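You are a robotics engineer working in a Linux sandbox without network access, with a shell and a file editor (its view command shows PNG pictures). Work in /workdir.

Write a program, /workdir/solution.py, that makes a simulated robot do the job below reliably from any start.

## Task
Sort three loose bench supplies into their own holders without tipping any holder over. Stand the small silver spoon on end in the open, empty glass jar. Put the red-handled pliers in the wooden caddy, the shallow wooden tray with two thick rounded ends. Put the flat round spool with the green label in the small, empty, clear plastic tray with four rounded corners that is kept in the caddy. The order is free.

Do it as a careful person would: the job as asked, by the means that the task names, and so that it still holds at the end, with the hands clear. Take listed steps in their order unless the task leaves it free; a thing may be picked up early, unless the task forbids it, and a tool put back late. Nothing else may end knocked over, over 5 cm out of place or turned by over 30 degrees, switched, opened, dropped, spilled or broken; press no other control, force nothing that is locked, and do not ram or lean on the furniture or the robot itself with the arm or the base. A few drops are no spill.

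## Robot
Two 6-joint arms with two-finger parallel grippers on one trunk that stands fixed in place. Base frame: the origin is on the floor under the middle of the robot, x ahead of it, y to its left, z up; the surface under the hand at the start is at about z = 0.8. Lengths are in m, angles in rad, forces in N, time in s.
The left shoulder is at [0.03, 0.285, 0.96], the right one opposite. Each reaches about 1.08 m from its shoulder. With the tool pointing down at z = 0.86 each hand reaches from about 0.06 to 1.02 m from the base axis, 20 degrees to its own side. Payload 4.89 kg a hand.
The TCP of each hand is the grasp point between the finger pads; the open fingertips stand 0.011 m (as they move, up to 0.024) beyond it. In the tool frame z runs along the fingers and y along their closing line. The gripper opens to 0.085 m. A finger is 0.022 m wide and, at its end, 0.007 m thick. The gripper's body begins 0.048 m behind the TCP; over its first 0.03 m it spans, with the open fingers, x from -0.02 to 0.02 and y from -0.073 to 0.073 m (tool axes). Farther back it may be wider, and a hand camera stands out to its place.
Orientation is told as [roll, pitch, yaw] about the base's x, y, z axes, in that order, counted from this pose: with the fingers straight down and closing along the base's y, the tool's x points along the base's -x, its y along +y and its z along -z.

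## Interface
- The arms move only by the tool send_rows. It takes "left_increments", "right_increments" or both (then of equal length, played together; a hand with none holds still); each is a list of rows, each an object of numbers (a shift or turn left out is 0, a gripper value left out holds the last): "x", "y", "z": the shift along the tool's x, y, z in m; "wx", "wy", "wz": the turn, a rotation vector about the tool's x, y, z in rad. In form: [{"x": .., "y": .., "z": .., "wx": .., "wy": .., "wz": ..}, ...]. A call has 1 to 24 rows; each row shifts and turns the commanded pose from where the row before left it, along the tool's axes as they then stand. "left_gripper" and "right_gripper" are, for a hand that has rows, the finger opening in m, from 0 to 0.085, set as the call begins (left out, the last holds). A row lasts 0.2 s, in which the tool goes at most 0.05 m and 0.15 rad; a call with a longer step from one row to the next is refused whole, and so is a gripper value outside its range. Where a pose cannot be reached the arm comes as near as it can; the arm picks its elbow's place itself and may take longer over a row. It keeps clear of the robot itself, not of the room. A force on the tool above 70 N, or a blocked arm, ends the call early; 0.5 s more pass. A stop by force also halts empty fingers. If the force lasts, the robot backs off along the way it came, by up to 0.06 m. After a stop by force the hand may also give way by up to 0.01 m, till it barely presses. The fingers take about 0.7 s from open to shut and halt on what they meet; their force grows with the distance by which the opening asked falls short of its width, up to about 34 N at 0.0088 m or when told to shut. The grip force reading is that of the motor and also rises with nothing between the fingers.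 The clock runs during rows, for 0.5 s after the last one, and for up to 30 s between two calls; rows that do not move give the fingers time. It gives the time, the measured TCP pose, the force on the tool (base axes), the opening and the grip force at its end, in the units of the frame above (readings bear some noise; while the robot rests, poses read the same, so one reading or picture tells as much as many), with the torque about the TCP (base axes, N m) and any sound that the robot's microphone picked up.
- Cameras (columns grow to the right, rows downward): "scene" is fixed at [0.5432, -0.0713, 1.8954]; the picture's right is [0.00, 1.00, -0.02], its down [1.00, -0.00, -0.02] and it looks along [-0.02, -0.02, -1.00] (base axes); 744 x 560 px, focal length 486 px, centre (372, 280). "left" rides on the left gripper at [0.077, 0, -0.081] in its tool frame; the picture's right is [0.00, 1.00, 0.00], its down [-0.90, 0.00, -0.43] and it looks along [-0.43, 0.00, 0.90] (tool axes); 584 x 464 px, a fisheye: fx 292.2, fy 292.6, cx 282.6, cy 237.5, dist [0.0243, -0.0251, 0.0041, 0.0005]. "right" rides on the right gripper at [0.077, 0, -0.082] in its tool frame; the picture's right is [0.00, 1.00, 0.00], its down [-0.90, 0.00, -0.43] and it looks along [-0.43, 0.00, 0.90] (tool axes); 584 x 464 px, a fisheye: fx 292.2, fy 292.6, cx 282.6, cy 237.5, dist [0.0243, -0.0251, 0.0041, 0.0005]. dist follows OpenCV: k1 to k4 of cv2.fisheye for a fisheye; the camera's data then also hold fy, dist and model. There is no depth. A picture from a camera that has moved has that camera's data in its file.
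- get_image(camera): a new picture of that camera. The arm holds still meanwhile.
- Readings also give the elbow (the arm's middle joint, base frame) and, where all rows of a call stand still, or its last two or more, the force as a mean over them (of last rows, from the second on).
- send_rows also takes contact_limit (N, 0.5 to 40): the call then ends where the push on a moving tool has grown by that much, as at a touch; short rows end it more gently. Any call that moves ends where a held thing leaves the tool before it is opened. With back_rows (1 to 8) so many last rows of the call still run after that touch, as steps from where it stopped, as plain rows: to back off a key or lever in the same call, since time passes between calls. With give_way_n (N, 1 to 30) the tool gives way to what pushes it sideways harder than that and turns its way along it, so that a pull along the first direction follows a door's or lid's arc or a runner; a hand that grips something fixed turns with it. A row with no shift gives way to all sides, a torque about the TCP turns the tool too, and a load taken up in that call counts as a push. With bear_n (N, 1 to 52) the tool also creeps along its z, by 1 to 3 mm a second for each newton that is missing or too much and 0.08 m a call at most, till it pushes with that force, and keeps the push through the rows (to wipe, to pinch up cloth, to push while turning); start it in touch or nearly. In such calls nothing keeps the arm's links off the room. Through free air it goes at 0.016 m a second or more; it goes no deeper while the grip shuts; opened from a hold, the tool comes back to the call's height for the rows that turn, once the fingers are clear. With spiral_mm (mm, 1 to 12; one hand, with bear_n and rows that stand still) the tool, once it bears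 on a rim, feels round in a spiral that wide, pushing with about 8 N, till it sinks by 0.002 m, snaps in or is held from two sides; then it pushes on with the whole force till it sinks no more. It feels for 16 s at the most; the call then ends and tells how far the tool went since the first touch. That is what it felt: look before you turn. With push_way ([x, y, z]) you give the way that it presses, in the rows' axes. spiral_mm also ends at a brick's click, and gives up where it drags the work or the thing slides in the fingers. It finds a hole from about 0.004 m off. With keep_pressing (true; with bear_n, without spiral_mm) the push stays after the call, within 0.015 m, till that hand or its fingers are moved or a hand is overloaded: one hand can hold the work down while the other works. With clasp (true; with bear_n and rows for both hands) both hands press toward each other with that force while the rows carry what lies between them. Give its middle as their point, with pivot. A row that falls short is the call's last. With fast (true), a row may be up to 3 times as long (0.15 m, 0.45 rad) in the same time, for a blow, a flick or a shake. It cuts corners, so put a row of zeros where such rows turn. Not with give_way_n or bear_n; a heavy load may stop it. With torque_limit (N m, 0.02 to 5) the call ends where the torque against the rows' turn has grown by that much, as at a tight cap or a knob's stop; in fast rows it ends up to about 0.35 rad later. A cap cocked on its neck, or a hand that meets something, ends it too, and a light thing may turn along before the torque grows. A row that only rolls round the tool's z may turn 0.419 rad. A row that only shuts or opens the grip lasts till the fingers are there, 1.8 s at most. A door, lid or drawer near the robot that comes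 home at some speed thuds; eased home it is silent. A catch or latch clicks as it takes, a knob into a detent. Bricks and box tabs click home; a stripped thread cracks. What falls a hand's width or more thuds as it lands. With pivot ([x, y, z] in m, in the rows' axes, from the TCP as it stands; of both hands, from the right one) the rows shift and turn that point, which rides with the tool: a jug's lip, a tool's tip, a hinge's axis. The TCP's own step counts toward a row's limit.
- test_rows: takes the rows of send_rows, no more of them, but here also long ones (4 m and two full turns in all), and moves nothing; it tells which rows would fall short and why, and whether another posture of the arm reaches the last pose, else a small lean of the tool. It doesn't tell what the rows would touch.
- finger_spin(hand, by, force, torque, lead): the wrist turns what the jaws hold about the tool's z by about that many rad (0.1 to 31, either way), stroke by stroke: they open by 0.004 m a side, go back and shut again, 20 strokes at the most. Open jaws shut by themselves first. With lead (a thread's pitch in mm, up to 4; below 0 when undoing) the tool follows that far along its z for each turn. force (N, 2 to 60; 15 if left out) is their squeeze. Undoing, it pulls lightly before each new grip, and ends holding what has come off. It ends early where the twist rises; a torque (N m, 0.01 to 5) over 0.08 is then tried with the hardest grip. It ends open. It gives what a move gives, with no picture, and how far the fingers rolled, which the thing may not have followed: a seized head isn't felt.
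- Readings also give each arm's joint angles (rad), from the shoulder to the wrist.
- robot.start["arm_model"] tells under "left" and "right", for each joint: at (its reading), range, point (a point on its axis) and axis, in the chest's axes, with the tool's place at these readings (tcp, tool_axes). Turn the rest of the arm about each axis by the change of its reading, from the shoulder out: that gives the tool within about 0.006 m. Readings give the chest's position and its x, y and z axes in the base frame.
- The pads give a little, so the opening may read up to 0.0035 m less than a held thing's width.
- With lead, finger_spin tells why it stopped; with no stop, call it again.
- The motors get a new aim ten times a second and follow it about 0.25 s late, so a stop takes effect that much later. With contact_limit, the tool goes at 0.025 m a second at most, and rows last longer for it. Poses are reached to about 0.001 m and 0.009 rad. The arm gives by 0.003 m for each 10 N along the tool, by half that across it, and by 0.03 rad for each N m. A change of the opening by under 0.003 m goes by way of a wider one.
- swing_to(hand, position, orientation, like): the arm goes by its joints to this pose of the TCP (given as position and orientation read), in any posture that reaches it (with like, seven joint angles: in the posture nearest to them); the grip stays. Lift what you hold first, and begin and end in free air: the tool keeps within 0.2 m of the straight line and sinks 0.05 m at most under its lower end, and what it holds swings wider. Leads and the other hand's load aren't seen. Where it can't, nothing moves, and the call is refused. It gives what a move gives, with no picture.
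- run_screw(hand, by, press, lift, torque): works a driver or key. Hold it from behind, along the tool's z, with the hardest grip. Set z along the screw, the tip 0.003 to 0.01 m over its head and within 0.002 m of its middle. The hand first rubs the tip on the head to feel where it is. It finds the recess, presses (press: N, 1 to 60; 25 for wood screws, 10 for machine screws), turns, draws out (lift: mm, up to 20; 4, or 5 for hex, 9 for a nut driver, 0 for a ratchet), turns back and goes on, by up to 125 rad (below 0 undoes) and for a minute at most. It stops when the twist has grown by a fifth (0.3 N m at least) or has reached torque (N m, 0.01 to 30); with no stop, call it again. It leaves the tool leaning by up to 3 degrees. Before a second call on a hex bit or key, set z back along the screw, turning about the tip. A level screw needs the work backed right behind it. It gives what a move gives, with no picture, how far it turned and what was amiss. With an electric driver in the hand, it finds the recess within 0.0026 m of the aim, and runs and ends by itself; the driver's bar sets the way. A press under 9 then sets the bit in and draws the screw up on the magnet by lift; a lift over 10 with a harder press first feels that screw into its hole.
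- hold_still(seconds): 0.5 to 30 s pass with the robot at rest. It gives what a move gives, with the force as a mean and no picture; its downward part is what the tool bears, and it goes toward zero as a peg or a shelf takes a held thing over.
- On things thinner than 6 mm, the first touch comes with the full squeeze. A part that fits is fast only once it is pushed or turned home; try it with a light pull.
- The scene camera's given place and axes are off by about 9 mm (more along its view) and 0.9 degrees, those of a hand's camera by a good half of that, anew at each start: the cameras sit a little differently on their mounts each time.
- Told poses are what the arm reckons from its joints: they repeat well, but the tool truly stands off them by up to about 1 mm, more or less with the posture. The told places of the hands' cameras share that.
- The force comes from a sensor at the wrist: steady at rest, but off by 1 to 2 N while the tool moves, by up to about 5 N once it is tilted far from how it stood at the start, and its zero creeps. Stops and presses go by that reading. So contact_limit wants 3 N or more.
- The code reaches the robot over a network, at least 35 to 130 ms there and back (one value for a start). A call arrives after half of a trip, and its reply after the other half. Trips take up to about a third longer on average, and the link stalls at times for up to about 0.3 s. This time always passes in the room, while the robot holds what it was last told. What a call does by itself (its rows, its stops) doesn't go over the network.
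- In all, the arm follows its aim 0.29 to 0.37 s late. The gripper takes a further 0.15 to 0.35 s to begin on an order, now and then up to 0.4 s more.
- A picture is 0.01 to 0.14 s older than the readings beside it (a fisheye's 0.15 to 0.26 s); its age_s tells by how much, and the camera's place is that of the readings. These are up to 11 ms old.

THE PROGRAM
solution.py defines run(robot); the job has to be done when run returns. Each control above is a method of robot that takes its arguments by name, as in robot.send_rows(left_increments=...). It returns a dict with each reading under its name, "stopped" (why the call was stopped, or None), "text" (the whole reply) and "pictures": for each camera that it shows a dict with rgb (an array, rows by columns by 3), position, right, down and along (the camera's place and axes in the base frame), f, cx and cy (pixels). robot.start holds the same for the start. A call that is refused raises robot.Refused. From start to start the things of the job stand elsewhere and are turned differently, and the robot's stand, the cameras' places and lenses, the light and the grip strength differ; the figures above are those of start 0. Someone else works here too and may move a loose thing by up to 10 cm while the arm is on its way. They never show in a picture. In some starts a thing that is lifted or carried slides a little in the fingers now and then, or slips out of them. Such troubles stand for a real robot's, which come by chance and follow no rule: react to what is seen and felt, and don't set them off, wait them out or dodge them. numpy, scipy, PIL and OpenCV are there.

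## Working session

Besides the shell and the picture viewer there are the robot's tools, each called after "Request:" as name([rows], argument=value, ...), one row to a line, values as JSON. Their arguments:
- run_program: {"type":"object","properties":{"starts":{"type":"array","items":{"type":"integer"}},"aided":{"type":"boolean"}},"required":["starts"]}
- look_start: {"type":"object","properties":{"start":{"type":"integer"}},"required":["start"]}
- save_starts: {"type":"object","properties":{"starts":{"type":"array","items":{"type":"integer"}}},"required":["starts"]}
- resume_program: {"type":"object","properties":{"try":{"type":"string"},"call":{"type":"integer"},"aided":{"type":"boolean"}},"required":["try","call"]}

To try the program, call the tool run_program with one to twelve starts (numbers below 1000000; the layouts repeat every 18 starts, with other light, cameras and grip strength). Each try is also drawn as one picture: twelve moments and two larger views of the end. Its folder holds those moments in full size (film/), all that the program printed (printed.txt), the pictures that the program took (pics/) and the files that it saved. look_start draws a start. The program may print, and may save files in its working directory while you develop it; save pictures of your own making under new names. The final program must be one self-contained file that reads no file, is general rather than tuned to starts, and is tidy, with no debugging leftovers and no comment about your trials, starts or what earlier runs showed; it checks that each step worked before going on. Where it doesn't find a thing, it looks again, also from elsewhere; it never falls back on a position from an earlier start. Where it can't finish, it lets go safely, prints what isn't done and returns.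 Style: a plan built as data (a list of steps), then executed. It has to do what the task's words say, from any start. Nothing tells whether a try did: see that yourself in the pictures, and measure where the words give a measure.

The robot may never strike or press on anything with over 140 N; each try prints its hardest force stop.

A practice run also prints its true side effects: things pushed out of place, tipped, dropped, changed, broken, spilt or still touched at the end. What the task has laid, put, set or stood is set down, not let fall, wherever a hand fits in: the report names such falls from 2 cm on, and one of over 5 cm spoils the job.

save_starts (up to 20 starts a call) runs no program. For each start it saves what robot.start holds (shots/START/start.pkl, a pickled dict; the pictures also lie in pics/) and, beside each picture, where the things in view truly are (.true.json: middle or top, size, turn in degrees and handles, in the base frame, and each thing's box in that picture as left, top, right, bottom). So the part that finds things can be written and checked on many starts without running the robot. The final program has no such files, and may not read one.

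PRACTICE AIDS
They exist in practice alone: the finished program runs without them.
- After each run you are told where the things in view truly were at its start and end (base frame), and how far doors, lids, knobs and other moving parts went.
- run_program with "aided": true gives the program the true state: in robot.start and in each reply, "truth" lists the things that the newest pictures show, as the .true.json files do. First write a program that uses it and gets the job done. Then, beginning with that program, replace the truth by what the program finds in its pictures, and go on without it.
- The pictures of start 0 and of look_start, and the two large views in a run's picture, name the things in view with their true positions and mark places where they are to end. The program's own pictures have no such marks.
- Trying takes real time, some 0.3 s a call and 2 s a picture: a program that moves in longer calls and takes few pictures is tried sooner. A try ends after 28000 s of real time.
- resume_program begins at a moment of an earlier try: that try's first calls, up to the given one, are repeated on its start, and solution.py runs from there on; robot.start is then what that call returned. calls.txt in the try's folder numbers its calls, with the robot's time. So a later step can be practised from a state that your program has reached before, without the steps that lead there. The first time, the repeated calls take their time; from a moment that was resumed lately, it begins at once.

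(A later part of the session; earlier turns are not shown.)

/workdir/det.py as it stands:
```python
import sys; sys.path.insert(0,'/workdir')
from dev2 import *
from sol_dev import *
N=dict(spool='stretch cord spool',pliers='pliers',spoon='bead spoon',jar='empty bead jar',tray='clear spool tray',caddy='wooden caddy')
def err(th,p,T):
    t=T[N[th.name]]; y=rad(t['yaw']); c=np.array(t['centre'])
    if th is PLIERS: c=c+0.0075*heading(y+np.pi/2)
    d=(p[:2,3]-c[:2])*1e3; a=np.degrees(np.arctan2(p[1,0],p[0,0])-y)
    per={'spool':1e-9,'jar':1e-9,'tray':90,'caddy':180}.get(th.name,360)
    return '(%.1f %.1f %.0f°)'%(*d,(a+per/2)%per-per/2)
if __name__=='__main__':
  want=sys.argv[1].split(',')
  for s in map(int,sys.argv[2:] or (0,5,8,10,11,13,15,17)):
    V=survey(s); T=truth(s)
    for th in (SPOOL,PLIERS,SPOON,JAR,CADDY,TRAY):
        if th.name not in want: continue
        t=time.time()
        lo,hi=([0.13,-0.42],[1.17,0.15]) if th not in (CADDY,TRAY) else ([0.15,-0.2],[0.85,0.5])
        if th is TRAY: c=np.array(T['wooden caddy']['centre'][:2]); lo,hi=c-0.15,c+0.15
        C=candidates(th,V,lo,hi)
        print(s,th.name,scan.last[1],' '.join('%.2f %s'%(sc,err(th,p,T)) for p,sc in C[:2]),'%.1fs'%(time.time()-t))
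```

```bash
cd /workdir; cat src/80_work.py
```

```text
# ---------------------------------------------------------------- the work

# Camera places over the bench: x, y, z, and the camera's side and the pitch in degrees.
ROW = [(0.23, -0.14, 1.17, 180, 22), (0.29, -0.20, 1.17, 180, 20), (0.355, -0.14, 1.17, 180, 15),
       (0.42, -0.20, 1.17, 180, 10), (0.485, -0.14, 1.17, 180, 5), (0.55, -0.20, 1.17, 180, 0),
       (0.615, -0.14, 1.17, 180, 0), (0.68, -0.20, 1.16, 180, -5), (0.745, -0.13, 1.15, 180, -15),
       (0.80, -0.19, 1.12, 180, -20)]
TOUR = [(0.55, -0.28, 1.12, -90, 0), (0.36, -0.28, 1.14, -100, 10), *ROW, (0.72, -0.02, 1.12, 90, 0),
        (0.48, 0.0, 1.12, 90, -15), (0.50, 0.15, 1.12, 170, 15), (0.36, 0.13, 1.12, 180, -5)]
PARKED = frame([0.45, 0.48, 1.25], tool_axes(rad(200)))
REGIONS = {BOARD: ((0.1, -0.6), (0.8, 0.1)), CLEANER: ((0.2, -0.6), (1.0, 0.1)), CADDY: ((0.15, -0.2), (0.85, 0.5))}
WORKTOP = ((0.13, -0.42), (1.2, 0.2))
LOOKOUTS = {TRAY: (0.065, 0, 0.085), CADDY: (0.04, 0, 0.16), JAR: (0.035, 0.05, 0.15)}   # in the tool frame
SLIDES = {SPOOL: (0.004, 0.004, 0.003, 0.04, 0.04, 0), PLIERS: (0.007, 0.002, 0.003, 0.03, 0.08, 0.04),
          SPOON: (0.005, 0.001, 0.002, 0.1, 0.1, 0.04)}


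def camera_at(position, side, pitch):
    axes = tool_axes(side, pitch)
    return frame(position - axes @ [0.077, 0, -0.082], axes)


class Worker:
    """Does the steps of the plan with the right hand, and keeps what it has seen."""

    def __init__(self, robot):
        self.arm, self.idle = Arm(robot, "right"), Arm(robot, "left")
        self.mount = np.zeros(6)
        self.points = np.zeros((0, 3))      # on edges that belong to none of the things
        self.poses = {}
        self.lost = set()                   # things that are not where they were last seen
        self.bare = []                      # places of the bench where something has lain
        self.thing = self.grasp = None      # what the hand holds, and how
        self.seen = []  #DEV

    # ------------------------------------------------------------ looking

    def look(self):
        picture = self.arm.picture()
        self.seen.append((self.arm.pose, self.arm.width))  #DEV
        dump("seen", dict(seen=self.seen, mount=self.mount))  #DEV
        dbg("  look", len(self.seen) - 1)  #DEV
        return View(picture, self.arm.pose, self.arm.width, self.mount)

    def tour(self):
        views = []
        for *position, side, pitch in TOUR:
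            goal = camera_at(position, rad(side), rad(pitch))
            if self.poses and not views:
                self.travel(goal)
            else:
                self.go(goal)
            views.append(self.look())
        return views

    def look_down(self, spot, height):
        """A view from as nearly above a spot as the arm reaches."""
        inward = unit((self.arm.linkage.foot - spot) * [1, 1, 0])
        planner = self.planner()
        for rise, pull in itertools.product((0, 0.04, 0.08), sorted(np.arange(-0.2, 0.4, 0.02), key=abs)):
            goal = camera_at([*(spot + pull * inward)[:2], BENCH + height + rise], np.arctan2(inward[1], inward[0]),
                             rad(15) - np.arctan2(pull, height))
            if planner.gap(goal, self.arm.width, self.grasp and self.grasp.pose) > 0.02:
                self.travel(goal)
                return self.look()
        raise Trouble("the camera cannot be brought over the place")

    def find(self, thing, views, low, high):
        """Search a region for a thing and note its pose; tells whether it was found."""
        options = candidates(thing, views, low, high)
        if thing in (SPOON, JAR):
            taken = [apply(self.poses[other], other.body[::9])[:, :2] for other in (SPOOL, PLIERS) if other in self.poses]
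            core = np.array([0.047 * (thing is SPOON), 0, 0])
            options = [(pose, rating) for pose, rating in options
                       if all(np.linalg.norm(body - apply(pose, core)[:2], axis=1).min() > 0.008 for body in taken)]
        if thing in self.poses and thing not in self.lost:
            pose, rating = settle(thing, views, self.poses[thing], 0.003)
            options.append((pose, rating + 0.04))
        options.sort(key=lambda option: -option[1])
        dbg(" find", thing.name, len(views), [(round(float(r), 2), show(p)) for p, r in options[:1]], [round(float(r), 2) for p, r in options], "moved", thing in self.poses and options and round(apart(thing, options[0][0], self.poses[thing]) * 1e3, 1))  #DEV
        if not options or options[0][1] < thing.least:
            return False
        first = thing not in self.poses
        self.poses[thing] = options[0][0]
        self.lost.discard(thing)
        if first and thing in (SPOOL, PLIERS, SPOON, JAR):
            self.bare.append(self.poses[thing][:3, 3])
            self.points = self.without(thing, self.points)
        return True

    def find_near(self, thing, views, reach=0.12):
        around = reach + abs(thing.body[:, :2]).max() + 0.02
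        return self.find(thing, views, self.poses[thing][:2, 3] - around, self.poses[thing][:2, 3] + around)

    def hunt(self, thing):
        """Look for a thing from more and more places until it is found."""
        if thing in self.poses:
            self.lost.add(thing)
            spot, views = self.poses[thing][:3, 3], []
            for height, offsets in ((0.24, ((0, 0), (0.04, 0.06))), (0.28, ((0.11, -0.07), (-0.09, -0.06), (-0.04, 0.12)))):
                views += [self.look_down(spot + [*offset, 0], height) for offset in offsets]
                if self.find_near(thing, views, height - 0.1):
                    return
        for views in (self.tour, lambda: [self.look_down(np.array([x, y, BENCH]), 0.22)
                                          for x in np.arange(0.28, 1.1, 0.13) for y in (-0.22, -0.06)]):
            if self.find(thing, views(), *REGIONS.get(thing, WORKTOP)):
                return
        raise Trouble(f"the {thing.name} is not to be seen")

    def without(self, thing, points):
        body = apply(self.poses[thing], thing.body[::5])
        return points[(cKDTree(body[:, :2]).query(points[:, :2])[0] > 0.012) | (points[:, 2] > body[:, 2].max() + 0.015)]

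    def see_held(self, view):
        """Measure how the thing lies in the fingers."""
        pose, rating = refine(self.thing, [view], view.tool @ inv(self.grasp.pose), SLIDES[self.thing])
        dbg(" held", self.thing.name, round(rating, 2), "change", show(self.grasp.pose @ inv(view.tool) @ pose))  #DEV
        if rating > 0.6 * self.thing.least:
            self.grasp = self.grasp._replace(pose=inv(pose) @ view.tool)

    # ------------------------------------------------------------ moving

    def planner(self, thing=None):
        return Planner(self.arm.linkage, solid_relief(self.points), self.poses, thing or self.thing)

    def go(self, *goals, **options):
        """Move, and make sure that nothing was met and nothing was lost."""
        stopped = self.arm.move(*goals, **options)
        self.check_hold()
        if stopped:
            raise Trouble("the hand met something on its way")

    def travel(self, goal, width=None):
        corners = self.planner().route(self.arm.pose, goal, max(width or 0, self.arm.width), self.grasp and self.grasp.pose)
        self.go(*corners, step=0.03 if self.thing else 0.04, width=width)

    def lower(self, goal):
        """Feel the way to a pose; tells how far short of it the hand was stopped."""
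        way = goal[:3, 3] - self.arm.pose[:3, 3]
        near = shifted(goal, -0.006 * unit(way))
        stopped = np.linalg.norm(way) > 0.01 and self.arm.move(near, step=0.005, touch=4)
        stopped = stopped or self.arm.move(goal, step=0.0015, touch=4)
        self.check_hold()
        return (goal[:3, 3] - self.arm.pose[:3, 3]) @ unit(way) if stopped else 0.0

    def check_hold(self):
        if self.thing and self.arm.width < 0.001:
            thing = self.thing
            self.put_note()
            self.lost.add(thing)
            raise Trouble(f"the {thing.name} slipped out of the fingers")

    def put_note(self):
        """Note that the thing is no longer held, but lies below the hand."""
        pose = self.arm.pose @ inv(self.grasp.pose)
        self.poses[self.thing] = frame([*pose[:2, 3], BENCH], turn(UP * yaw(pose)))
        self.thing = self.grasp = None

    def release(self, slack):
        self.arm.grip(self.arm.width + slack)
        self.put_note()
        self.go(backed(self.arm.pose, HOVER), step=0.012)

    # ------------------------------------------------------------ steps

    def survey_bench(self):
        self.idle.move(PARKED)
        views = self.tour()
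        self.mount = calibrate(views)
        for view in views:
            view.correct(self.mount)
        self.points = relief_points([view for view, place in zip(views, TOUR) if place in ROW])
        for thing in (BOARD, CLEANER, CADDY, SPOOL, PLIERS, SPOON, JAR):
            self.find(thing, views, *REGIONS.get(thing, WORKTOP))

    def survey_caddy(self):
        if CADDY not in self.poses:
            self.hunt(CADDY)
        spots = apply(self.poses[CADDY], np.array([(-0.09, -0.03, 0), (-0.035, 0.03, 0), (0.025, -0.03, 0), (0.08, 0.03, 0)]))
        views = [self.look_down(spot, 0.25) for spot in spots]
        if not self.find_near(CADDY, views):
            self.hunt(CADDY)
            raise Trouble("the caddy was not where it had been")
        caddy = self.poses[CADDY]
        inner, outer = apply(inv(caddy), relief_points(views)), apply(inv(caddy), self.points)
        inner = inner[(abs(inner[:, :2]) < CADDY_INSIDE - 0.01).all(1) & (inner[:, 2] > CADDY_FLOOR - BENCH + 0.007)]
        outer = outer[(abs(outer[:, :2]) > CADDY.body[:, :2].max(0) + 0.008).any(1)]
        self.points = apply(caddy, np.vstack([inner, outer, floor_marks(views, caddy)]))
        dump("map", dict(points=self.points, poses={t.name: p for t, p in self.poses.items()}))  #DEV
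        if not self.find(TRAY, views, caddy[:2, 3] - 0.17, caddy[:2, 3] + 0.17):
            self.poses[TRAY] = frame([*caddy[:2, 3], TRAY.rest])
            self.lost.add(TRAY)

    def take(self, thing):
        """Pick a thing up, looking at it once more from above and once more before the fingers shut."""
        for _ in range(4):
            if thing not in self.poses or thing in self.lost:
                self.hunt(thing)
            grasp, before = self.planner(thing).grasp(), self.poses[thing]
            dbg(" grasp", thing.name, round(grasp.cost, 1), show(grasp.pose), grasp.opening, grasp.direct)  #DEV
            self.travel(backed(before @ grasp.pose, HOVER), grasp.opening)
            if not self.find_near(thing, [self.look()]):
                self.lost.add(thing)
            elif apart(thing, before, self.poses[thing]) < 0.008 or thing is SPOOL and np.linalg.norm((before - self.poses[thing])[:3, 3]) < 0.008:
                break
        else:
            raise Trouble(f"the {thing.name} does not stay in sight")
        if thing is SPOOL:
            self.poses[thing][:3, :3] = before[:3, :3]
        goal = self.poses[thing] @ grasp.pose
        self.go(backed(goal, 0.05), step=0.015)
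        if self.lower(shifted(goal, -0.002 * UP * (thing is SPOON))) > 0.0045:
            raise Trouble(f"the fingers met something over the {thing.name}")
        if self.arm.stopped:
            self.go(shifted(self.arm.pose, 0.001 * UP))
        pose, rating = settle(thing, [self.look()], self.poses[thing], 0.003)
        dbg(" bottom", round(rating, 2), show(inv(self.poses[thing]) @ pose))  #DEV
        if rating < 0.6 * thing.least or apart(thing, pose, self.poses[thing]) > 0.007:
            self.lost.add(thing)
            raise Trouble(f"the {thing.name} does not lie between the fingers")
        self.arm.grip(0)
        if not max(0.001, grasp.width - 0.007) < self.arm.width < grasp.width + 0.005:
            self.arm.grip(grasp.opening)
            self.lost.add(thing)
            raise Trouble(f"the fingers did not shut on the {thing.name}")
        self.thing, self.grasp = thing, grasp._replace(pose=shifted(grasp.pose, UP * (self.arm.pose - goal)[2, 3]))
        self.go(backed(self.arm.pose, HOVER), step=0.015)
        self.see_held(self.look())

    def set_aside(self):
        """Lay what the hand holds on a bare spot of the bench."""
        marks = cKDTree(self.points[:, :2])
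        pose = self.planner().spare_place(self.grasp.pose, self.arm.width, np.array(self.bare), marks)[1]
        if pose is None:
            raise Trouble(f"there is no bare spot for the {self.thing.name}")
        dbg(" aside", show(pose))  #DEV
        self.travel(shifted(pose, 0.04 * UP) @ self.grasp.pose)
        self.see_held(self.look())
        self.lower(shifted(pose, -0.003 * UP) @ self.grasp.pose)
        self.release(0.015)

    def fetch(self, thing, holder):
        """Get a thing into the hand in such a way that it can go into its holder."""
        if holder not in self.poses or holder in self.lost:
            self.hunt(holder)
        for _ in range(3):
            if not self.thing:
                self.take(thing)
            if self.grasp.direct and self.planner().place(self.grasp.pose, self.arm.width)[1] is not None:
                return
            self.set_aside()
        raise Trouble(f"no grasp of the {thing.name} suits the {holder.name}")

    def place(self):
        _, pose, way = self.planner().place(self.grasp.pose, self.arm.width)
        if pose is None:
            raise Trouble(f"the {self.thing.name} cannot be put in as it is held")
        dbg(" place", round(_, 1), show(pose))  #DEV
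        return pose, way

    def carry(self, thing, holder):
        """Bring the thing to its holder, and make sure of the holder's place."""
        for _ in range(3):
            tool, before = self.place()[0] @ self.grasp.pose, self.poses[holder]
            axes = turn(np.cross(UP, tool[:3, 2]) * (holder is JAR)) @ tool[:3, :3]
            planner = self.planner()
            lookouts = (frame(before[:3, 3] - axes @ LOOKOUTS[holder] + rise * UP, axes) for rise in np.arange(0, 0.15, 0.01))
            lookout = next((each for each in lookouts if planner.gap(each, self.arm.width, self.grasp.pose) > 0.017), None)
            if lookout is None:
                view = self.look_down(before[:3, 3] + [0, 0.05, 0], 0.26)
            else:
                self.travel(lookout)
                view = self.look()
            self.see_held(view)
            if not self.find_near(holder, [view]):
                self.hunt(holder)
            elif np.linalg.norm((before - self.poses[holder])[:3, 3]) < 0.012:
                return
        raise Trouble(f"the {holder.name} does not stay in sight")

    def seat_spool(self, thing, holder):
        pose, way = self.place()
        self.travel(pose @ self.grasp.pose)
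        rim = frame(self.poses[TRAY][:3, 3] + TRAY_HEIGHT * UP, pose[:3, :3])
        self.go(shifted(rim, 0.022 * UP) @ self.grasp.pose, step=0.008)
        self.go(shifted(rim, 0.011 * UP) @ self.grasp.pose, step=0.005, touch=4)
        view = self.look()
        self.see_held(view)
        dbg(" tray again", [(show(inv(self.poses[TRAY]) @ p), round(r, 2)) for p, r in [settle(TRAY, [view], self.poses[TRAY])]])  #DEV
        for height in (0.006, 0.003):
            self.go(shifted(rim, height * UP) @ self.grasp.pose, step=0.003, touch=4)
        tips = self.arm.pose[2, 3] - fingertip(self.arm.width)
        self.lower(shifted(self.arm.pose, UP * (rim[2, 3] + 0.0005 - tips)))
        depth = rim[2, 3] - (self.arm.pose @ inv(self.grasp.pose))[2, 3]
        dbg(" depth", round(depth, 4))  #DEV
        if self.arm.stopped and depth < 0.002:
            raise Trouble("the spool rests on the tray's rim")
        self.release(0.0045)

    def hover(self):
        """Come to the mouth of the holder; gives the pose in which the thing is to rest."""
        pose, way = self.place()
        self.travel(shifted(pose, way) @ self.grasp.pose)
        for _ in range(3):
            before = self.grasp.pose
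            view = self.look()
            self.see_held(view)
            dbg(" jar again", [(show(inv(self.poses[JAR]) @ p), round(r, 2)) for p, r in [settle(JAR, [view], self.poses[JAR], 0.003)]]) if self.thing is SPOON else None  #DEV
            self.go(shifted(pose, way) @ self.grasp.pose, step=0.01)
            if apart(self.thing, inv(before), inv(self.grasp.pose)) < 0.004:
                break
        return pose

    def lay_pliers(self, thing, holder):
        pose = self.hover()
        if self.lower(shifted(pose, -0.003 * UP) @ self.grasp.pose) > 0.013:
            raise Trouble("the pliers do not get down to the caddy's floor")
        self.release(0.01)

    def stand_spoon(self, thing, holder):
        pose = self.hover()
        if self.lower(shifted(pose, 0.003 * pose[:3, 0]) @ self.grasp.pose) > 0.012:
            self.go(shifted(self.arm.pose, -0.09 * pose[:3, 0]), step=0.015)
            raise Trouble("the spoon does not get down to the jar's floor")
        self.release(0.02)
        self.poses[SPOON] = pose

    def check_spool(self, thing, holder):
        views = [self.look(), self.look_down(self.poses[TRAY][:3, 3], 0.2)]
        tray, tray_rating = settle(TRAY, views, self.poses[TRAY])
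        pose, rating = refine(SPOOL, views, shifted(self.poses[TRAY], 0.001 * UP), [0.003, 0.003, 0.003, 0.06, 0.06, 0])
        dbg(" check spool", round(rating, 2), show(inv(tray) @ pose), round(tray_rating, 2))  #DEV
        self.poses[SPOOL] = pose

    def check_pliers(self, thing, holder):
        views = [self.look(), self.look_down(self.poses[PLIERS][:3, 3], 0.24)]
        pose, rating = refine(PLIERS, views, shifted(self.poses[PLIERS], 0.005 * UP), [0.005, 0.005, 0.002, 0.04, 0.04, 0.08])
        dbg(" check pliers", round(rating, 2), show(inv(self.poses[CADDY]) @ pose))  #DEV
        self.poses[PLIERS] = pose

    def check_spoon(self, thing, holder):
        views = [self.look()] + [self.look_down(self.poses[JAR][:3, 3] + offset, 0.3) for offset in ([0, 0.07, 0], [-0.07, 0, 0])]

    def regain(self):
        """Get the hand into free air after a step has failed."""
        if self.arm.pose[2, 3] < BENCH + 0.11:
            self.arm.move(backed(self.arm.pose, HOVER), step=0.012)

    def withdraw(self):
        if self.thing:
            self.set_aside()
        self.travel(frame([0.5, -0.2, BENCH + 0.33], DOWN))


def floor_marks(views, caddy):
    """Points, in the caddy's frame, on the flat things that differ in hue from its floor."""
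    points = Grid(0.008 - CADDY_INSIDE, CADDY_INSIDE - 0.008, 0.002).at(CADDY_FLOOR - BENCH + 0.003)
    votes = 0
    for view in views:
        colours, clear = view.sample(apply(caddy, points), view.logs)
        warmth = blend(colours, 1, 0, -1)
        votes = votes + clear * np.where(warmth < 0.62 * np.median(warmth[clear]), 1, -1)
    return points[ndimage.binary_opening(votes > 0, np.ones((2, 2)))] + 0.004 * UP


# ---------------------------------------------------------------- the plan

Step = collections.namedtuple("Step", "text actions things attempts")

PLAN = [
    Step("survey the bench", [Worker.survey_bench], (), 2),
    Step("look into the caddy", [Worker.survey_caddy], (), 2),
    Step("put the spool in the clear tray",
         [Worker.fetch, Worker.carry, Worker.seat_spool, Worker.check_spool], (SPOOL, TRAY), 3),
    Step("put the pliers in the caddy",
         [Worker.fetch, Worker.carry, Worker.lay_pliers, Worker.check_pliers], (PLIERS, CADDY), 3),
    Step("stand the spoon in the jar",
         [Worker.fetch, Worker.carry, Worker.stand_spoon, Worker.check_spoon], (SPOON, JAR), 3),
    Step("take the hand away", [Worker.withdraw], (), 2),
]


def perform(worker, step):
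    """Go through a step's actions, from the first again if one fails; gives the last trouble, or None."""
    trouble = None
    for _ in range(step.attempts):
        try:
            for action in step.actions:
                dbg("==", action.__name__, [t.name for t in step.things])  #DEV
                action(worker, *step.things)
            return None
        except Trouble as error:
            trouble = error
            print(f"{step.text}: {error}")
            dbg("!!", error)  #DEV
            worker.regain()
    if worker.thing:
        try:
            worker.set_aside()
        except Trouble as error:
            print(error)
    return trouble


def run(robot):
    worker = Worker(robot)
    for step in PLAN:
        trouble = perform(worker, step)
        if trouble:
            print(f"Not done: {step.text} ({trouble}).")
```

```bash
cd /workdir; ls runs; ls runs/006_start13 runs/006_start13/pics | head -120; cut -c1-230 runs/006_start13/log.txt | grep -v "^  look" | sed -n 20,330p | grep -v "  move r [0-9]*  \[" 
```

```text
002_start0
003_start0
004_start0
004_start1
004_start2
004_start3
004_start4
004_start5
005_start0
005_start10
005_start11
005_start13
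005_start15
005_start17
005_start5
005_start8
006_start13
runs/006_start13:
calls.txt
film
film.png
log.txt
map.pkl
pics
printed.txt
seen.pkl
solution.py

runs/006_start13/pics:
000_left.json
000_left.png
000_right.json
000_right.png
000_scene.json
000_scene.png
005_right.json
005_right.png
008_right.json
008_right.png
012_right.json
012_right.png
015_right.json
015_right.png
019_right.json
019_right.png
022_right.json
022_right.png
025_right.json
025_right.png
029_right.json
029_right.png
032_right.json
032_right.png
036_right.json
036_right.png
039_right.json
039_right.png
043_right.json
043_right.png
047_right.json
047_right.png
050_right.json
050_right.png
054_right.json
054_right.png
057_right.json
057_right.png
061_right.json
061_right.png
064_right.json
064_right.png
068_right.json
068_right.png
071_right.json
071_right.png
075_right.json
075_right.png
081_right.json
081_right.png
086_right.json
086_right.png
089_right.json
089_right.png
093_right.json
093_right.png
099_right.json
099_right.png
103_right.json
103_right.png
107_right.json
107_right.png
110_right.json
110_right.png
118_right.json
118_right.png
121_right.json
121_right.png
128_right.json
128_right.png
132_right.json
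132_right.png
140_right.json
140_right.png
150_right.json
150_right.png
157_right.json
157_right.png
161_right.json
161_right.png
165_right.json
165_right.png
173_right.json
173_right.png
179_right.json
179_right.png
183_right.json
183_right.png
187_right.json
187_right.png
190_right.json
190_right.png
198_right.json
198_right.png
203_right.json
203_right.png
208_right.json
208_right.png
211_right.json
211_right.png
219_right.json
219_right.png
224_right.json
224_right.png
228_right.json
228_right.png
231_right.json
231_right.png
 find backboard 16 [(0.37, '[ 430.1 -238.1  800. ] [ 0.   0.  89.9]')] [0.37, 0.1, 0.08, 0.06] moved False
 find cleaner 16 [(0.21, '[ 728.5 -347.1  800. ] [0. 0. 0.]')] [0.21, 0.08, 0.07, 0.05] moved False
 find caddy 16 [(0.42, '[568.6 127.9 800. ] [ 0.   0.  83.2]')] [0.42, 0.22, 0.19, 0.08] moved False
 find spool 16 [(0.48, '[ 666.1 -186.2  800. ] [ 0.  0. -0.]')] [0.48, 0.04, 0.03, 0.03] moved False
 find pliers 16 [(0.44, '[1028.3  -70.7  800. ] [0.  0.  5.6]')] [0.44, 0.22, 0.21, 0.2] moved False
 find spoon 16 [(0.42, '[ 455.8 -147.3  800. ] [ 0.   0.  -0.2]')] [0.42, 0.32, 0.26, 0.21, 0.17] moved False
 find jar 16 [(0.5, '[ 777.5 -207.4  800. ] [0. 0. 0.]')] [0.5, 0.23, 0.14, 0.11] moved False
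== survey_caddy []
 find caddy 4 [(0.5, '[571.3 128.2 800. ] [ 0.   0.  83.4]')] [0.5, 0.46, 0.3, 0.27, 0.2] moved 3.6
 find tray 4 [(0.3, '[623.3  40.8 805. ] [ 0.   0.  83.8]')] [0.3, 0.15, 0.12, 0.09] moved False
== fetch ['spool', 'tray']
  grasp options 36 direct 3.7 any 0.0
 grasp spool 0 [ 0.   0.  24.1] [180.   0. 180.] 0.083 True
 find spool 1 [(0.74, '[ 666.3 -186.1  800. ] [ 0.  0. -0.]')] [0.74, 0.7, 0.07, 0.07, 0.06] moved 0.2
  move r 9 touch [ 0.6664 -0.1857  0.8296] err [ 0.1  0.4 -0.5] [ 0.    -0.003  0.003] w 0.0852 F [-1.3, 0.4, 0.2] t 114.0  
  move r 4 touch [ 0.6663 -0.1858  0.8238] err [ 0.   0.3 -0.3] [0.007 0.    0.003] w 0.0852 F [-0.3, 0.0, 0.7] t 115.5  
 bottom 0.05 [  3.  -12.9   0. ] [ 0.  0. -0.]
!! the spool does not lie between the fingers
== fetch ['spool', 'tray']
 find spool 2 [(0.58, '[ 692.7 -231.7  800. ] [0. 0. 0.]')] [0.58, 0.15, 0.07, 0.05] moved 52.6
  grasp options 0 direct inf any []
!! the hand cannot get at the spool
== fetch ['spool', 'tray']
  grasp options 0 direct inf any []
!! the hand cannot get at the spool
== fetch ['pliers', 'caddy']
  grasp options 36 direct 16.0 any 5.6
 grasp pliers 5.2 [-24.    0.   27.1] [180.  30. 180.] 0.061 True
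 find pliers 1 [(0.48, '[1026.7  -70.6  800. ] [0.  0.  5.6]')] [0.48, 0.45, 0.24, 0.23, 0.2] moved 1.6
  move r 9 touch [ 0.9996 -0.0734  0.8324] err [-0.1 -0.1  0.1] [-0.004  0.001  0.004] w 0.0612 F [-0.1, 1.8, 1.4] t 145.5  
  move r 5 touch [ 1.0028 -0.0732  0.8273] err [ 0.1 -0.2  0.2] [ 0.004  0.006 -0.004] w 0.0612 F [-0.6, 1.6, 0.4] t 147.2  
 bottom 0.35 [ 1.3 -0.1  0. ] [ 0.   0.  -0.4]
  grip 0 -> 0.0524 28.3 F [-0.8, 1.7, 0.9] t 150.4  
 held pliers 0.51 change [-9.5  1.5  4.3] [ 0.6 -3.   0.3]
== carry ['pliers', 'caddy']
 place 12.8 [533.9 152.6 805. ] [ 0.   0.  28.4]
 held pliers 0.5 change [ 0.3 -1.4 -0.3] [ 1.  -0.2 -1.1]
 find caddy 1 [(0.43, '[565.7 124.5 800. ] [ 0.   0.  82.9]')] [0.43, 0.39, 0.32, 0.12, 0.07] moved 8.6
== lay_pliers ['pliers', 'caddy']
 place 9.4 [533.5 156.7 805. ] [ 0.   0.  27.9]
 held pliers 0.44 change [-0.4  1.  -0.5] [-0.4  0.2  0.7]
  move r 14 touch [0.5221 0.1495 0.85  ] err [-0.  -0.6 17.1] [ 0.005 -0.    -0.004] w 0.0524 F [-1.2, 1.6, 1.5] t 175.8 stopped in row 13 (right hand): the force on the tool changed by as much as was asked; the commanded pose now
!! the pliers do not get down to the caddy's floor
== fetch ['pliers', 'caddy']
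== carry ['pliers', 'caddy']
 place 8.4 [534.  160.7 805. ] [ 0.   0.  27.9]
 held pliers 0.46 change [-1.3 -0.9 -0. ] [-1.4  4.1 -0.8]
 find caddy 1 [(0.43, '[565.7 126.1 800. ] [ 0.   0.  83.2]')] [0.43, 0.39, 0.32, 0.1, 0.08] moved 2.4
== lay_pliers ['pliers', 'caddy']
 place 9.2 [533.3 158.2 805. ] [ 0.   0.  28.2]
 held pliers 0.42 change [-0.1  0.3 -0.1] [-0.7 -0.   0.5]
  move r 14 touch [0.5216 0.1516 0.8495] err [-0.1  0.6 17.4] [0.006 0.    0.003] w 0.0524 F [-0.7, 2.1, -1.4] t 196.6 stopped in row 13 (right hand): the force on the tool changed by as much as was asked; the commanded pose now  
!! the pliers do not get down to the caddy's floor
== fetch ['pliers', 'caddy']
== carry ['pliers', 'caddy']
 place 8.1 [533.3 158.2 805. ] [ 0.   0.  28.2]
 held pliers 0.42 change [-0.8 -0.3 -1. ] [ 1.7  3.7 -0.5]
 find caddy 1 [(0.42, '[565.4 128.7 800. ] [ 0.   0.  83.1]')] [0.42, 0.38, 0.3, 0.14, 0.07] moved 2.8
== lay_pliers ['pliers', 'caddy']
 place 12.3 [530.7 140.9 805. ] [ 0.   0.  23.1]
 held pliers 0.39 change [-0.2  0.7 -0.5] [-0.3  0.2  0.4]
  move r 14 touch [0.5189 0.1348 0.8497] err [ 1.2  0.1 17. ] [-0.003 -0.001 -0.001] w 0.0524 F [-0.9, 1.6, 0.4] t 216.6 stopped in row 13 (right hand): the force on the tool changed by as much as was asked; the commanded pose now
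!! the pliers do not get down to the caddy's floor
 aside [ 610.1 -173.8  800. ] [   0.    0. -148.]
 held pliers 0.38 change [-5.1 -1.4  0.1] [-0.5  4.1 -1. ]
  move r 8 touch [ 0.6201 -0.167   0.8277] err [0.2 0.9 0.9] [-0.001 -0.003 -0.001] w 0.0524 F [-0.2, -0.4, 0.9] t 232.2  
  move r 5 touch [ 0.6202 -0.167   0.8276] err [0.7 1.3 6.7] [-0.001 -0.003 -0.001] w 0.0524 F [-0.8, -0.9, 0.5] t 233.4 stopped in row 3 (right hand): the force on the tool changed by as much as was asked; the commanded pose now 
  grip 0.0674 -> 0.0676 0.1 F [-1.1, -0.9, -0.4] t 234.7  
== fetch ['spoon', 'jar']
  grasp options 230 direct 10.0 any 2.5
 grasp spoon 1.1 [-26.8   0.3  27.1] [180. -19.  -6.] 0.024 True
 find spoon 1 [(0.39, '[ 456.3 -147.8  800. ] [0.  0.  0.5]')] [0.39, 0.35, 0.31, 0.29, 0.28, 0.27, 0.23, 0.22] moved 1.4
  move r 10 touch [ 0.4275 -0.1473  0.8308] err [-0.1  0.3 -0. ] [-0.    -0.    -0.003] w 0.0236 F [-0.1, 0.7, 0.5] t 258.0  
  move r 5 touch [ 0.4296 -0.148   0.8259] err [ 0.1 -0.3  0.8] [-0.    -0.     0.006] w 0.0236 F [-0.2, 1.0, 0.9] t 259.9 stopped in row 5 (right hand): the force on the tool changed by as much as was asked; the commanded pose no
 bottom 0.42 [-1.  -0.3  0. ] [ 0.  0. -0.]
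  grip 0 -> 0.0076 28.9 F [-0.1, 1.5, 0.9] t 263.6  
 held spoon 0.42 change [-1.5 -2.4 -0.1] [-1.6 -3.1 -4.5]
 aside [ 488.3 -150.8  800. ] [   0.    0. -128.]
 held spoon 0.56 change [-2.4 -1.8  2.7] [-1.2  3.5  0.9]
  move r 9 touch [ 0.504  -0.1334  0.8273] err [ 0.4  0.  -0.4] [ 0.001 -0.004 -0.003] w 0.0076 F [-0.6, -0.6, 2.3] t 277.7  
  move r 4 touch [ 0.5041 -0.1332  0.8273] err [0.4 0.4 5.6] [ 0.002 -0.002 -0.005] w 0.0076 F [-0.6, 0.4, 1.2] t 278.9 stopped in row 3 (right hand): the force on the tool changed by as much as was asked; the commanded pose now l
  grip 0.0226 -> 0.0223 0.1 F [-0.5, 0.1, 0.5] t 280.2  
  grasp options 234 direct 6.6 any 0.0
 grasp spoon 0.0 [-28.2   0.   27.2] [180. -26.  -0.] 0.024 True
 find spoon 1 [(0.52, '[ 490.3 -150.9  800. ] [   0.     0.  -130.6]')] [0.52, 0.48, 0.31, 0.22, 0.07, 0.0, 0.0] moved 4.6
  move r 10 touch [ 0.5101 -0.1283  0.8312] err [-0.3 -0.8  0.6] [ 0.002  0.004 -0.003] w 0.0244 F [-1.1, -0.5, 0.0] t 294.5  
  move r 5 touch [ 0.509  -0.1288  0.8264] err [0.4 0.7 1.2] [-0.001 -0.007 -0.003] w 0.0244 F [-0.1, -0.4, 0.7] t 296.4 stopped in row 5 (right hand): the force on the tool changed by as much as was asked; the commanded pose now 
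 bottom 0.46 [-0.1 -0.9  0. ] [0.  0.  1.1]
  grip 0 -> 0.0079 28.6 F [-0.5, -0.5, 0.5] t 300.1  
 held spoon 0.58 change [ 3.   0.9 -1.8] [ 5.7 -0.8  0.9]
== carry ['spoon', 'jar']
 place 5.5 [ 788.  -211.2  871.4] [  0.  77. 160.]
 held spoon 0.32 change [-1.4 -1.1  1.2] [-0.6 -1.7  1.6]
 find jar 1 [(0.4, '[ 777.  -206.9  800. ] [0. 0. 0.]')] [0.4, 0.36, 0.18] moved 0.7
== stand_spoon ['spoon', 'jar']
!! the spoon cannot be put in as it is held
== fetch ['spoon', 'jar']
 aside [ 490.6 -151.8  800. ] [   0.    0. -130.]
 held spoon 0.55 change [ 0.2 -0.7  0.7] [-0.2  2.4  1.5]
  move r 8 touch [ 0.5142 -0.132   0.8305] err [0.5 0.7 0.4] [0.001 0.004 0.003] w 0.0079 F [-0.7, -0.5, 0.7] t 322.1  
  move r 5 touch [ 0.5135 -0.1323  0.8268] err [-0.4  0.3  2.7] [-0.     0.005  0.003] w 0.0079 F [-0.8, -0.9, 1.5] t 323.7 stopped in row 5 (right hand): the force on the tool changed by as much as was asked; the commanded pose n
  grip 0.0229 -> 0.0223 0.0 F [-0.4, 0.5, 0.5] t 325.0  
  grasp options 237 direct 6.7 any 0.0
 grasp spoon 0.0 [-28.2   0.   27.2] [180. -26.  -0.] 0.024 True
 find spoon 1 [(0.54, '[ 491.1 -153.   800. ] [   0.     0.  -133.6]')] [0.54, 0.5, 0.33, 0.28, 0.21, 0.07, -0.0, -0.02] moved 6.0
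  move r 10 touch [ 0.5119 -0.1305  0.8301] err [-0.4  0.2 -0.5] [-0.     0.    -0.002] w 0.0244 F [-0.2, -0.5, 1.0] t 338.4  
  move r 4 touch [ 0.5112 -0.1329  0.8262] err [ 0.7 -0.3  1. ] [-0.     0.    -0.002] w 0.0244 F [-1.1, 0.8, 1.7] t 339.9  
 bottom 0.49 [-0.1 -0.2  0. ] [0.  0.  1.2]
  grip 0 -> 0.0076 28.6 F [-0.8, -0.8, 3.4] t 342.9  
 held spoon 0.58 change [ 1.3 -1.3 -1.8] [-1.  -2.4  3.3]
 aside [ 491.2 -152.7  800. ] [   0.     0.  -127.1]
 held spoon 0.53 change [-0.2 -0.7  0. ] [-1.5  0.4  0.6]
  move r 8 touch [ 0.5106 -0.1312  0.8317] err [ 0.3  0.7 -0.7] [-0.    -0.     0.005] w 0.0076 F [-0.9, 0.0, -0.3] t 353.1  
  move r 4 touch [ 0.5104 -0.1324  0.8268] err [ 0.1 -0.5  0.4] [-0.001  0.002 -0.006] w 0.0076 F [-1.1, -0.1, 0.9] t 354.6  
  grip 0.0226 -> 0.0223 0.2 F [-1.2, -0.3, 0.3] t 355.9  
  grasp options 229 direct 6.3 any 0.0
 grasp spoon 0.7 [-28.2   0.4  27.2] [180. -26.  -6.] 0.024 True
 find spoon 1 [(0.55, '[ 495.5 -157.9  800. ] [   0.     0.  -128.3]')] [0.55, 0.5, 0.35, 0.23, 0.18, 0.18, 0.06] moved 7.5
  move r 10 touch [ 0.5146 -0.1345  0.8297] err [-0.4 -0.3 -1. ] [-0.002  0.002 -0.   ] w 0.0244 F [-0.8, -0.3, 0.2] t 368.9  
  move r 4 touch [ 0.5137 -0.1357  0.826 ] err [0.4 0.4 0.8] [-0.002  0.002  0.001] w 0.0244 F [-1.4, -1.2, 2.0] t 370.4  
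 bottom 0.54 [-0.9  0.6  0. ] [ 0.   0.  -0.8]
  grip 0 -> 0.0076 28.8 F [-0.4, -1.1, 2.5] t 373.4  
 held spoon 0.54 change [-0.9 -1.5 -0. ] [ 7.1 -2.8 -9. ]
 aside [ 491.2 -152.7  800. ] [   0.     0.  -127.1]
 held spoon 0.58 change [ 0.1 -0.2  2.8] [-5.1  3.6 -0.6]
  move r 9 touch [ 0.507  -0.1305  0.8265] err [-0.1 -0.   0.4] [-0.001 -0.002  0.002] w 0.0076 F [-1.3, -0.8, 2.6] t 384.4  
  move r 5 touch [ 0.507  -0.1304  0.8265] err [ 0.  -0.2  6.4] [-0.002 -0.001  0.002] w 0.0076 F [-1.1, -0.5, 0.4] t 385.6 stopped in row 3 (right hand): the force on the tool changed by as much as was asked; the commanded pose n
  grip 0.0226 -> 0.0223 0.1 F [-1.3, 0.2, 0.1] t 386.9  
!! no grasp of the spoon suits the jar
== fetch ['spoon', 'jar']
  grasp options 228 direct 6.3 any 0.0
 grasp spoon 0.7 [-28.2   0.4  27.2] [180. -26.  -6.] 0.024 True
 find spoon 1 [(0.57, '[ 489.8 -153.1  800. ] [   0.     0.  -125.7]')] [0.57, 0.53, 0.33, 0.23, 0.23, 0.21, 0.19, 0.03] moved 2.9
  move r 10 touch [ 0.5083 -0.1287  0.831 ] err [-0.  -0.1  0.3] [-0.006 -0.002 -0.   ] w 0.0244 F [-0.7, -0.5, -0.4] t 401.4  
  move r 5 touch [ 0.5067 -0.1305  0.8262] err [ 0.1 -0.1  1. ] [ 0.002  0.002 -0.001] w 0.0244 F [-1.6, 0.7, 0.3] t 403.4 stopped in row 5 (right hand): the force on the tool changed by as much as was asked; the commanded pose no
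 bottom 0.52 [-0.1  0.6  0. ] [ 0.   0.  -1.1]
  grip 0 -> 0.0076 28.6 F [-1.6, 0.3, 0.0] t 407.1  
 held spoon 0.54 change [-0.1 -0.2 -3.4] [ 10.   -6.1 -10. ]
== carry ['spoon', 'jar']
 place 6.8 [ 786.7 -212.5  871.4] [  0.  77. 150.]
 held spoon 0.3 change [ 0.3 -0.3 -2.6] [ 3.2 -5.5  0.1]
 find jar 1 [(0.37, '[ 776.8 -207.7  800. ] [0. 0. 0.]')] [0.37, 0.33, 0.15] moved 0.8
== stand_spoon ['spoon', 'jar']
!! the spoon cannot be put in as it is held
 aside [ 490.6 -151.8  800. ] [   0.    0. -130.]
 held spoon 0.57 change [ 0.2 -0.5  1.6] [-8.5  6.5 -0.8]
  move r 13 touch [ 0.5065 -0.1329  0.837 ] err [ 0.  -0.3 -0.2] [-0.003 -0.002  0.004] w 0.0076 F [-1.2, 0.5, 0.3] t 429.2  
  move r 4 touch [ 0.5064 -0.1315  0.8318] err [0.  0.3 0.5] [0.002 0.005 0.005] w 0.0076 F [0.4, -0.3, 1.3] t 430.7  
  grip 0.0226 -> 0.0223 0.0 F [-0.8, -0.6, 0.8] t 432.0  
== withdraw []
```

```bash
cd /workdir; cat devlib.py dev2.py mont.py /tmp/o.py build.sh; cat runs/006_start13/printed.txt; python3 -c "
import json
d=json.load(open('shots/13/pics/000_scene.true.json'))
print(json.dumps(d)[:5000])
"
```

```text
import json,numpy as np,cv2,pickle
def loadpic(path):
    p=json.load(open(path.replace('.png','.json')))
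    p={k:(np.array(v) if isinstance(v,list) else v) for k,v in p.items()}
    p['rgb']=cv2.imread(path)[:,:,::-1].copy()
    return p
def project(p,X):
    X=np.asarray(X,float); A=np.stack([p['right'],p['down'],p['along']],1)
    c=(X-p['position'])@A
    if 'dist' in p:
        r=np.hypot(c[...,0],c[...,1])+1e-12; t=np.arctan2(r,c[...,2]); k=p['dist']
        td=t*(1+k[0]*t**2+k[1]*t**4+k[2]*t**6+k[3]*t**8)
        return np.stack([p['f']*td*c[...,0]/r+p['cx'],p['fy']*td*c[...,1]/r+p['cy']],-1)
    return np.stack([p['f']*c[...,0]/c[...,2]+p['cx'],p['f']*c[...,1]/c[...,2]+p['cy']],-1)
def ortho(p,c,half,z,res=0.0005,yaw=0):
    hx,hy=(half,half) if np.isscalar(half) else half
    u=np.arange(-hx,hx,res); v=np.arange(-hy,hy,res)
    U,V=np.meshgrid(u,v,indexing='ij'); cs,sn=np.cos(yaw),np.sin(yaw)
    X=np.stack([c[0]+cs*U-sn*V,c[1]+sn*U+cs*V,np.full_like(U,z)],-1)
    uv=project(p,X).astype(np.float32)
    return cv2.remap(p['rgb'],uv[...,0],uv[...,1],cv2.INTER_CUBIC)
def grid(im,step):
    im=im.copy(); h,w=im.shape[:2]
    for k in range(-50,51):
        col=(255,0,0) if k==0 else (0,0,255)
        for y in range(0,h,6): 
            x=w//2+k*step
            if 0<=x<w: im[y,x]=col
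        for x in range(0,w,6):
            y=h//2+k*step
            if 0<=y<h: im[y,x]=col
    return im
def save(path,im): cv2.imwrite(path,np.ascontiguousarray(im[:,:,::-1]) if im.ndim==3 else im)
def truth(s):
    T={}
    for c in ['scene','left','right']:
        for t in json.load(open(f'/workdir/shots/{s}/pics/000_{c}.true.json'))['things']:
            T.setdefault(t['name'],t)
    return T
import pickle,numpy as np,cv2,time,os
import sol_dev as S
from devlib import truth,save
def survey(s,run='005',sel=None,cal=True):
    d=pickle.load(open(f'/workdir/runs/{run}_start{s}/survey.pkl','rb'))
    V=[S.View(v['pic'],S.frame(v['p'],v['R']),v['w'],np.zeros(6)) for v in d['views']]
    f=f'/tmp/mount_{run}_{s}.npy'
    if cal:
        if not os.path.exists(f): np.save(f,S.calibrate(V))
        for v in V: v.correct(np.load(f))
    return [V[i] for i in sel] if sel else V
import sys
from PIL import Image, ImageDraw
# mont.py out cols scale files...
out,cols,sc=sys.argv[1],int(sys.argv[2]),float(sys.argv[3]); fs=sys.argv[4:]
ims=[Image.open(f).convert('RGB') for f in fs]
w=int(max(i.width for i in ims)*sc); h=int(max(i.height for i in ims)*sc)
W=Image.new('RGB',(w*cols,h*((len(ims)+cols-1)//cols)))
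for k,(i,f) in enumerate(zip(ims,fs)):
    i=i.resize((int(i.width*sc),int(i.height*sc)),Image.LANCZOS)
    ImageDraw.Draw(i).text((3,3),'/'.join(f.split('/')[-3:]),fill=(255,255,0))
    W.paste(i,((k%cols)*w,(k//cols)*h))
W.save(out)
import sys; sys.path.insert(0,'/workdir')
from dev2 import *
from sol_dev import *
import sol_dev
from det import N
sol_dev.dbg=print
def tposes(s):
    T=truth(s); P={}
    for th in (SPOOL,PLIERS,SPOON,JAR,CADDY,TRAY):
        t=T[N[th.name]]; y=rad(t['yaw']); c=np.array(t['centre'])
        if th is PLIERS: c=c+0.0075*heading(y+np.pi/2)
        c[2]=th.rest; P[th]=frame(c,turn(UP*y))
    c=P[CADDY][:3,3]; P[BOARD]=frame(c+[-0.143,-0.365,0],turn(UP*np.pi/2)); P[CLEANER]=frame(c+[0.155,-0.476,0])
    return P
print(len(hand_points(0.05)))
ims=[]
for s in map(int,sys.argv[1:]):
    V=survey(s); P=tposes(s); pts=np.load(f'/tmp/pts{s}.npy')
    for th in (SPOOL,PLIERS,SPOON,JAR):
        b=apply(P[th],th.body[::7]); pts=pts[(cKDTree(b[:,:2]).query(pts[:,:2])[0]>0.012)|(pts[:,2]>b[:,2].max()+0.015)]
    loc=apply(inv(P[CADDY]),pts); pts=pts[(abs(loc[:,:2])>[0.195,0.127]).any(1)|((abs(loc[:,:2])<CADDY_INSIDE-0.012).all(1)&(pts[:,2]>0.813))]
    t=time.time(); R=solid_relief(pts); L=Linkage(pickle.load(open(f'shots/{s}/start.pkl','rb')),'right')
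    H=np.maximum(R,height_map(np.vstack([apply(p,th.body) for th,p in P.items()])))
    ims.append(cv2.applyColorMap(np.uint8(np.clip((H-0.79)/0.17*255,0,255)),cv2.COLORMAP_TURBO)[40:600,60:600,::-1])
    for th in (SPOOL,PLIERS,SPOON):
        t=time.time(); pl=Planner(L,R,P,th)
        try: g=pl.grasp()
        except Trouble as e: print(e); continue
        c,pose,way=pl.place(g.pose,g.width)
        print(s,th.name,'cost %.1f'%g.cost,g.direct,show(g.pose),'gap %.4f'%pl.gap(P[th]@g.pose,g.opening),'place %.1f'%c,pose is not None and (show(inv(P[CADDY])@pose if th is PLIERS else pose),round(pl.gap(pose@g.pose,g.width+.006),4)),'%.1fs'%(time.time()-t))
        if th is not SPOON: del P[th]
while len(ims)%3: ims.append(0*ims[0])
save('/tmp/m.png',np.vstack([np.hstack(ims[i:i+3]) for i in range(0,len(ims),3)]))
#!/bin/bash
cd /workdir; cat src/[0-9]*.py > sol_dev.py
put the spool in the clear tray: the spool does not lie between the fingers
put the spool in the clear tray: the hand cannot get at the spool
put the spool in the clear tray: the hand cannot get at the spool
Not done: put the spool in the clear tray (the hand cannot get at the spool).
put the pliers in the caddy: the pliers do not get down to the caddy's floor
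put the pliers in the caddy: the pliers do not get down to the caddy's floor
put the pliers in the caddy: the pliers do not get down to the caddy's floor
Not done: put the pliers in the caddy (the pliers do not get down to the caddy's floor).
stand the spoon in the jar: the spoon cannot be put in as it is held
stand the spoon in the jar: no grasp of the spoon suits the jar
stand the spoon in the jar: the spoon cannot be put in as it is held
Not done: stand the spoon in the jar (the spoon cannot be put in as it is held).
{"time_s": 0.0, "things": [{"name": "bead spoon", "centre": [0.455, -0.148, 0.807], "size": [0.14, 0.029, 0.014], "yaw": 0.0, "tilt": 0, "foot_top_z": [0.8, 0.814], "handles": [[0.436, -0.148, 0.807]], "box": [350, 189, 386, 242]}, {"name": "empty bead jar", "centre": [0.776, -0.208, 0.839], "size": [0.06, 0.06, 0.078], "yaw": 160.0, "tilt": 0, "foot_top_z": [0.8, 0.878], "box": [242, 313, 277, 347]}, {"name": "pliers", "centre": [1.024, -0.08, 0.808], "size": [0.173, 0.04, 0.016], "yaw": 5.0, "tilt": 1, "foot_top_z": [0.798, 0.817], "handles": [[0.983, -0.076, 0.807]], "box": [229, 433, 265, 531]}, {"name": "wooden caddy", "centre": [0.571, 0.126, 0.828], "size": [0.367, 0.239, 0.056], "yaw": 83.0, "tilt": 0, "foot_top_z": [0.8, 0.856], "box": [349, 223, 562, 432]}, {"name": "stretch cord spool", "centre": [0.665, -0.187, 0.806], "size": [0.065, 0.065, 0.012], "yaw": 121.0, "tilt": 0, "foot_top_z": [0.8, 0.812], "box": [284, 274, 316, 306]}, {"name": "clear spool tray", "centre": [0.623, 0.038, 0.812], "size": [0.073, 0.071, 0.013], "yaw": 83.0, "tilt": 0, "foot_top_z": [0.805, 0.818], "box": [385, 304, 431, 349]}, {"name": "ultrasonic cleaner plug", "centre": [0.458, -0.3, 0.885], "size": [0.036, 0.04, 0.043], "yaw": 90.0, "tilt": 90, "foot_top_z": [0.865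, 0.905], "box": [289, 158, 310, 180]}, {"name": "glue carton", "centre": [0.651, 0.165, 0.818], "size": [0.125, 0.024, 0.026], "yaw": 83.0, "tilt": 0, "foot_top_z": [0.805, 0.831], "box": [430, 349, 491, 395]}, {"name": "bead reamer", "centre": [0.616, 0.187, 0.81], "size": [0.085, 0.009, 0.009], "yaw": 82.0, "tilt": 0, "foot_top_z": [0.805, 0.814], "box": [458, 346, 495, 375]}, {"name": "tweezer leg", "centre": [0.567, 0.217, 0.809], "handles": [[0.582, 0.221, 0.81]], "moves": "turns", "axis": [-0.27, 0.96, 0.0], "pivot": [0.516, 0.202, 0.806], "now": -0.0, "shut_open": [0.0, 2.0], "box": [495, 321, 507, 378]}, {"name": "steel tweezers", "centre": [0.572, 0.218, 0.806], "size": [0.116, 0.009, 0.001], "yaw": 16.0, "tilt": 0, "foot_top_z": [0.805, 0.806]}, {"name": "beading wire spool", "centre": [0.591, 0.109, 0.812], "size": [0.071, 0.071, 0.014], "yaw": 32.0, "tilt": 0, "foot_top_z": [0.805, 0.819], "box": [429, 312, 466, 348]}, {"name": "spool plug", "centre": [0.539, 0.085, 0.811], "size": [0.011, 0.011, 0.012], "yaw": 90.0, "tilt": 0, "foot_top_z": [0.805, 0.817]}, {"name": "marked zip packet", "centre": [0.744, 0.231, 0.817], "size": [0.053, 0.072, 0.002], "yaw": 136.0, "tilt": 0, "foot_top_z": [0.816, 0.818], "box": [448, 409, 486, 455]}, {"name": "clear thread spool", "centre": [0.547, 0.038, 0.81], "size": [0.058, 0.058, 0.01], "yaw": 90.0, "tilt": 0, "foot_top_z": [0.805, 0.815], "box": [412, 280, 441, 309]}, {"name": "leaf charm", "centre": [0.772, 0.154, 0.812], "size": [0.022, 0.013, 0.002], "yaw": 94.0, "tilt": 0, "foot_top_z": [0.811, 0.813], "box": [419, 421, 429, 428]}]}
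```

```bash
cd /workdir; grep -n "" runs/006_start13/calls.txt | sed -n 84,135p | cut -c1-160; ls runs/006_start13/film; python3 mont.py /tmp/m.png 3 1.0 runs/006_start13/pics/{099,103,107,110,118,121}_right.png
```

```text
84:84 148.4 s get_image
85:85 150.4 s send_rows
86:86 152.4 s send_rows
87:87 153.5 s hold_still
88:88 153.5 s get_image
89:89 163.7 s send_rows
90:90 164.7 s hold_still
91:91 164.8 s get_image
92:92 170.5 s send_rows
93:93 171.5 s hold_still
94:94 171.6 s get_image
95:95 172.7 s send_rows
96:96 175.8 s send_rows
97:97 177.7 s send_rows
98:98 184.3 s send_rows
99:99 185.4 s hold_still
100:100 185.4 s get_image
101:101 191.2 s send_rows
102:102 192.3 s hold_still
103:103 192.3 s get_image
104:104 193.4 s send_rows
105:105 196.6 s send_rows
106:106 198.5 s send_rows
107:107 204.8 s send_rows
108:108 205.8 s hold_still
109:109 205.9 s get_image
110:110 211.3 s send_rows
111:111 212.3 s hold_still
112:112 212.3 s get_image
113:113 213.4 s send_rows
114:114 216.6 s send_rows
115:115 218.5 s send_rows
116:116 226.2 s send_rows
117:117 228.7 s send_rows
118:118 229.7 s hold_still
119:119 229.8 s get_image
120:120 232.2 s send_rows
121:121 233.4 s send_rows
122:122 234.7 s send_rows
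123:123 236.7 s send_rows
124:124 244.8 s send_rows
125:125 250.3 s send_rows
126:126 251.2 s send_rows
127:127 252.3 s hold_still
128:128 252.3 s get_image
129:129 255.3 s send_rows
130:130 258.0 s send_rows
131:131 259.9 s send_rows
132:132 260.8 s send_rows
133:133 261.9 s hold_still
134:134 261.9 s get_image
135:135 263.6 s send_rows
00_0s.png
01_20s.png
02_37s.png
03_87s.png
04_116s.png
05_148s.png
06_184s.png
07_226s.png
08_274s.png
09_327s.png
10_384s.png
11_438s.png
```

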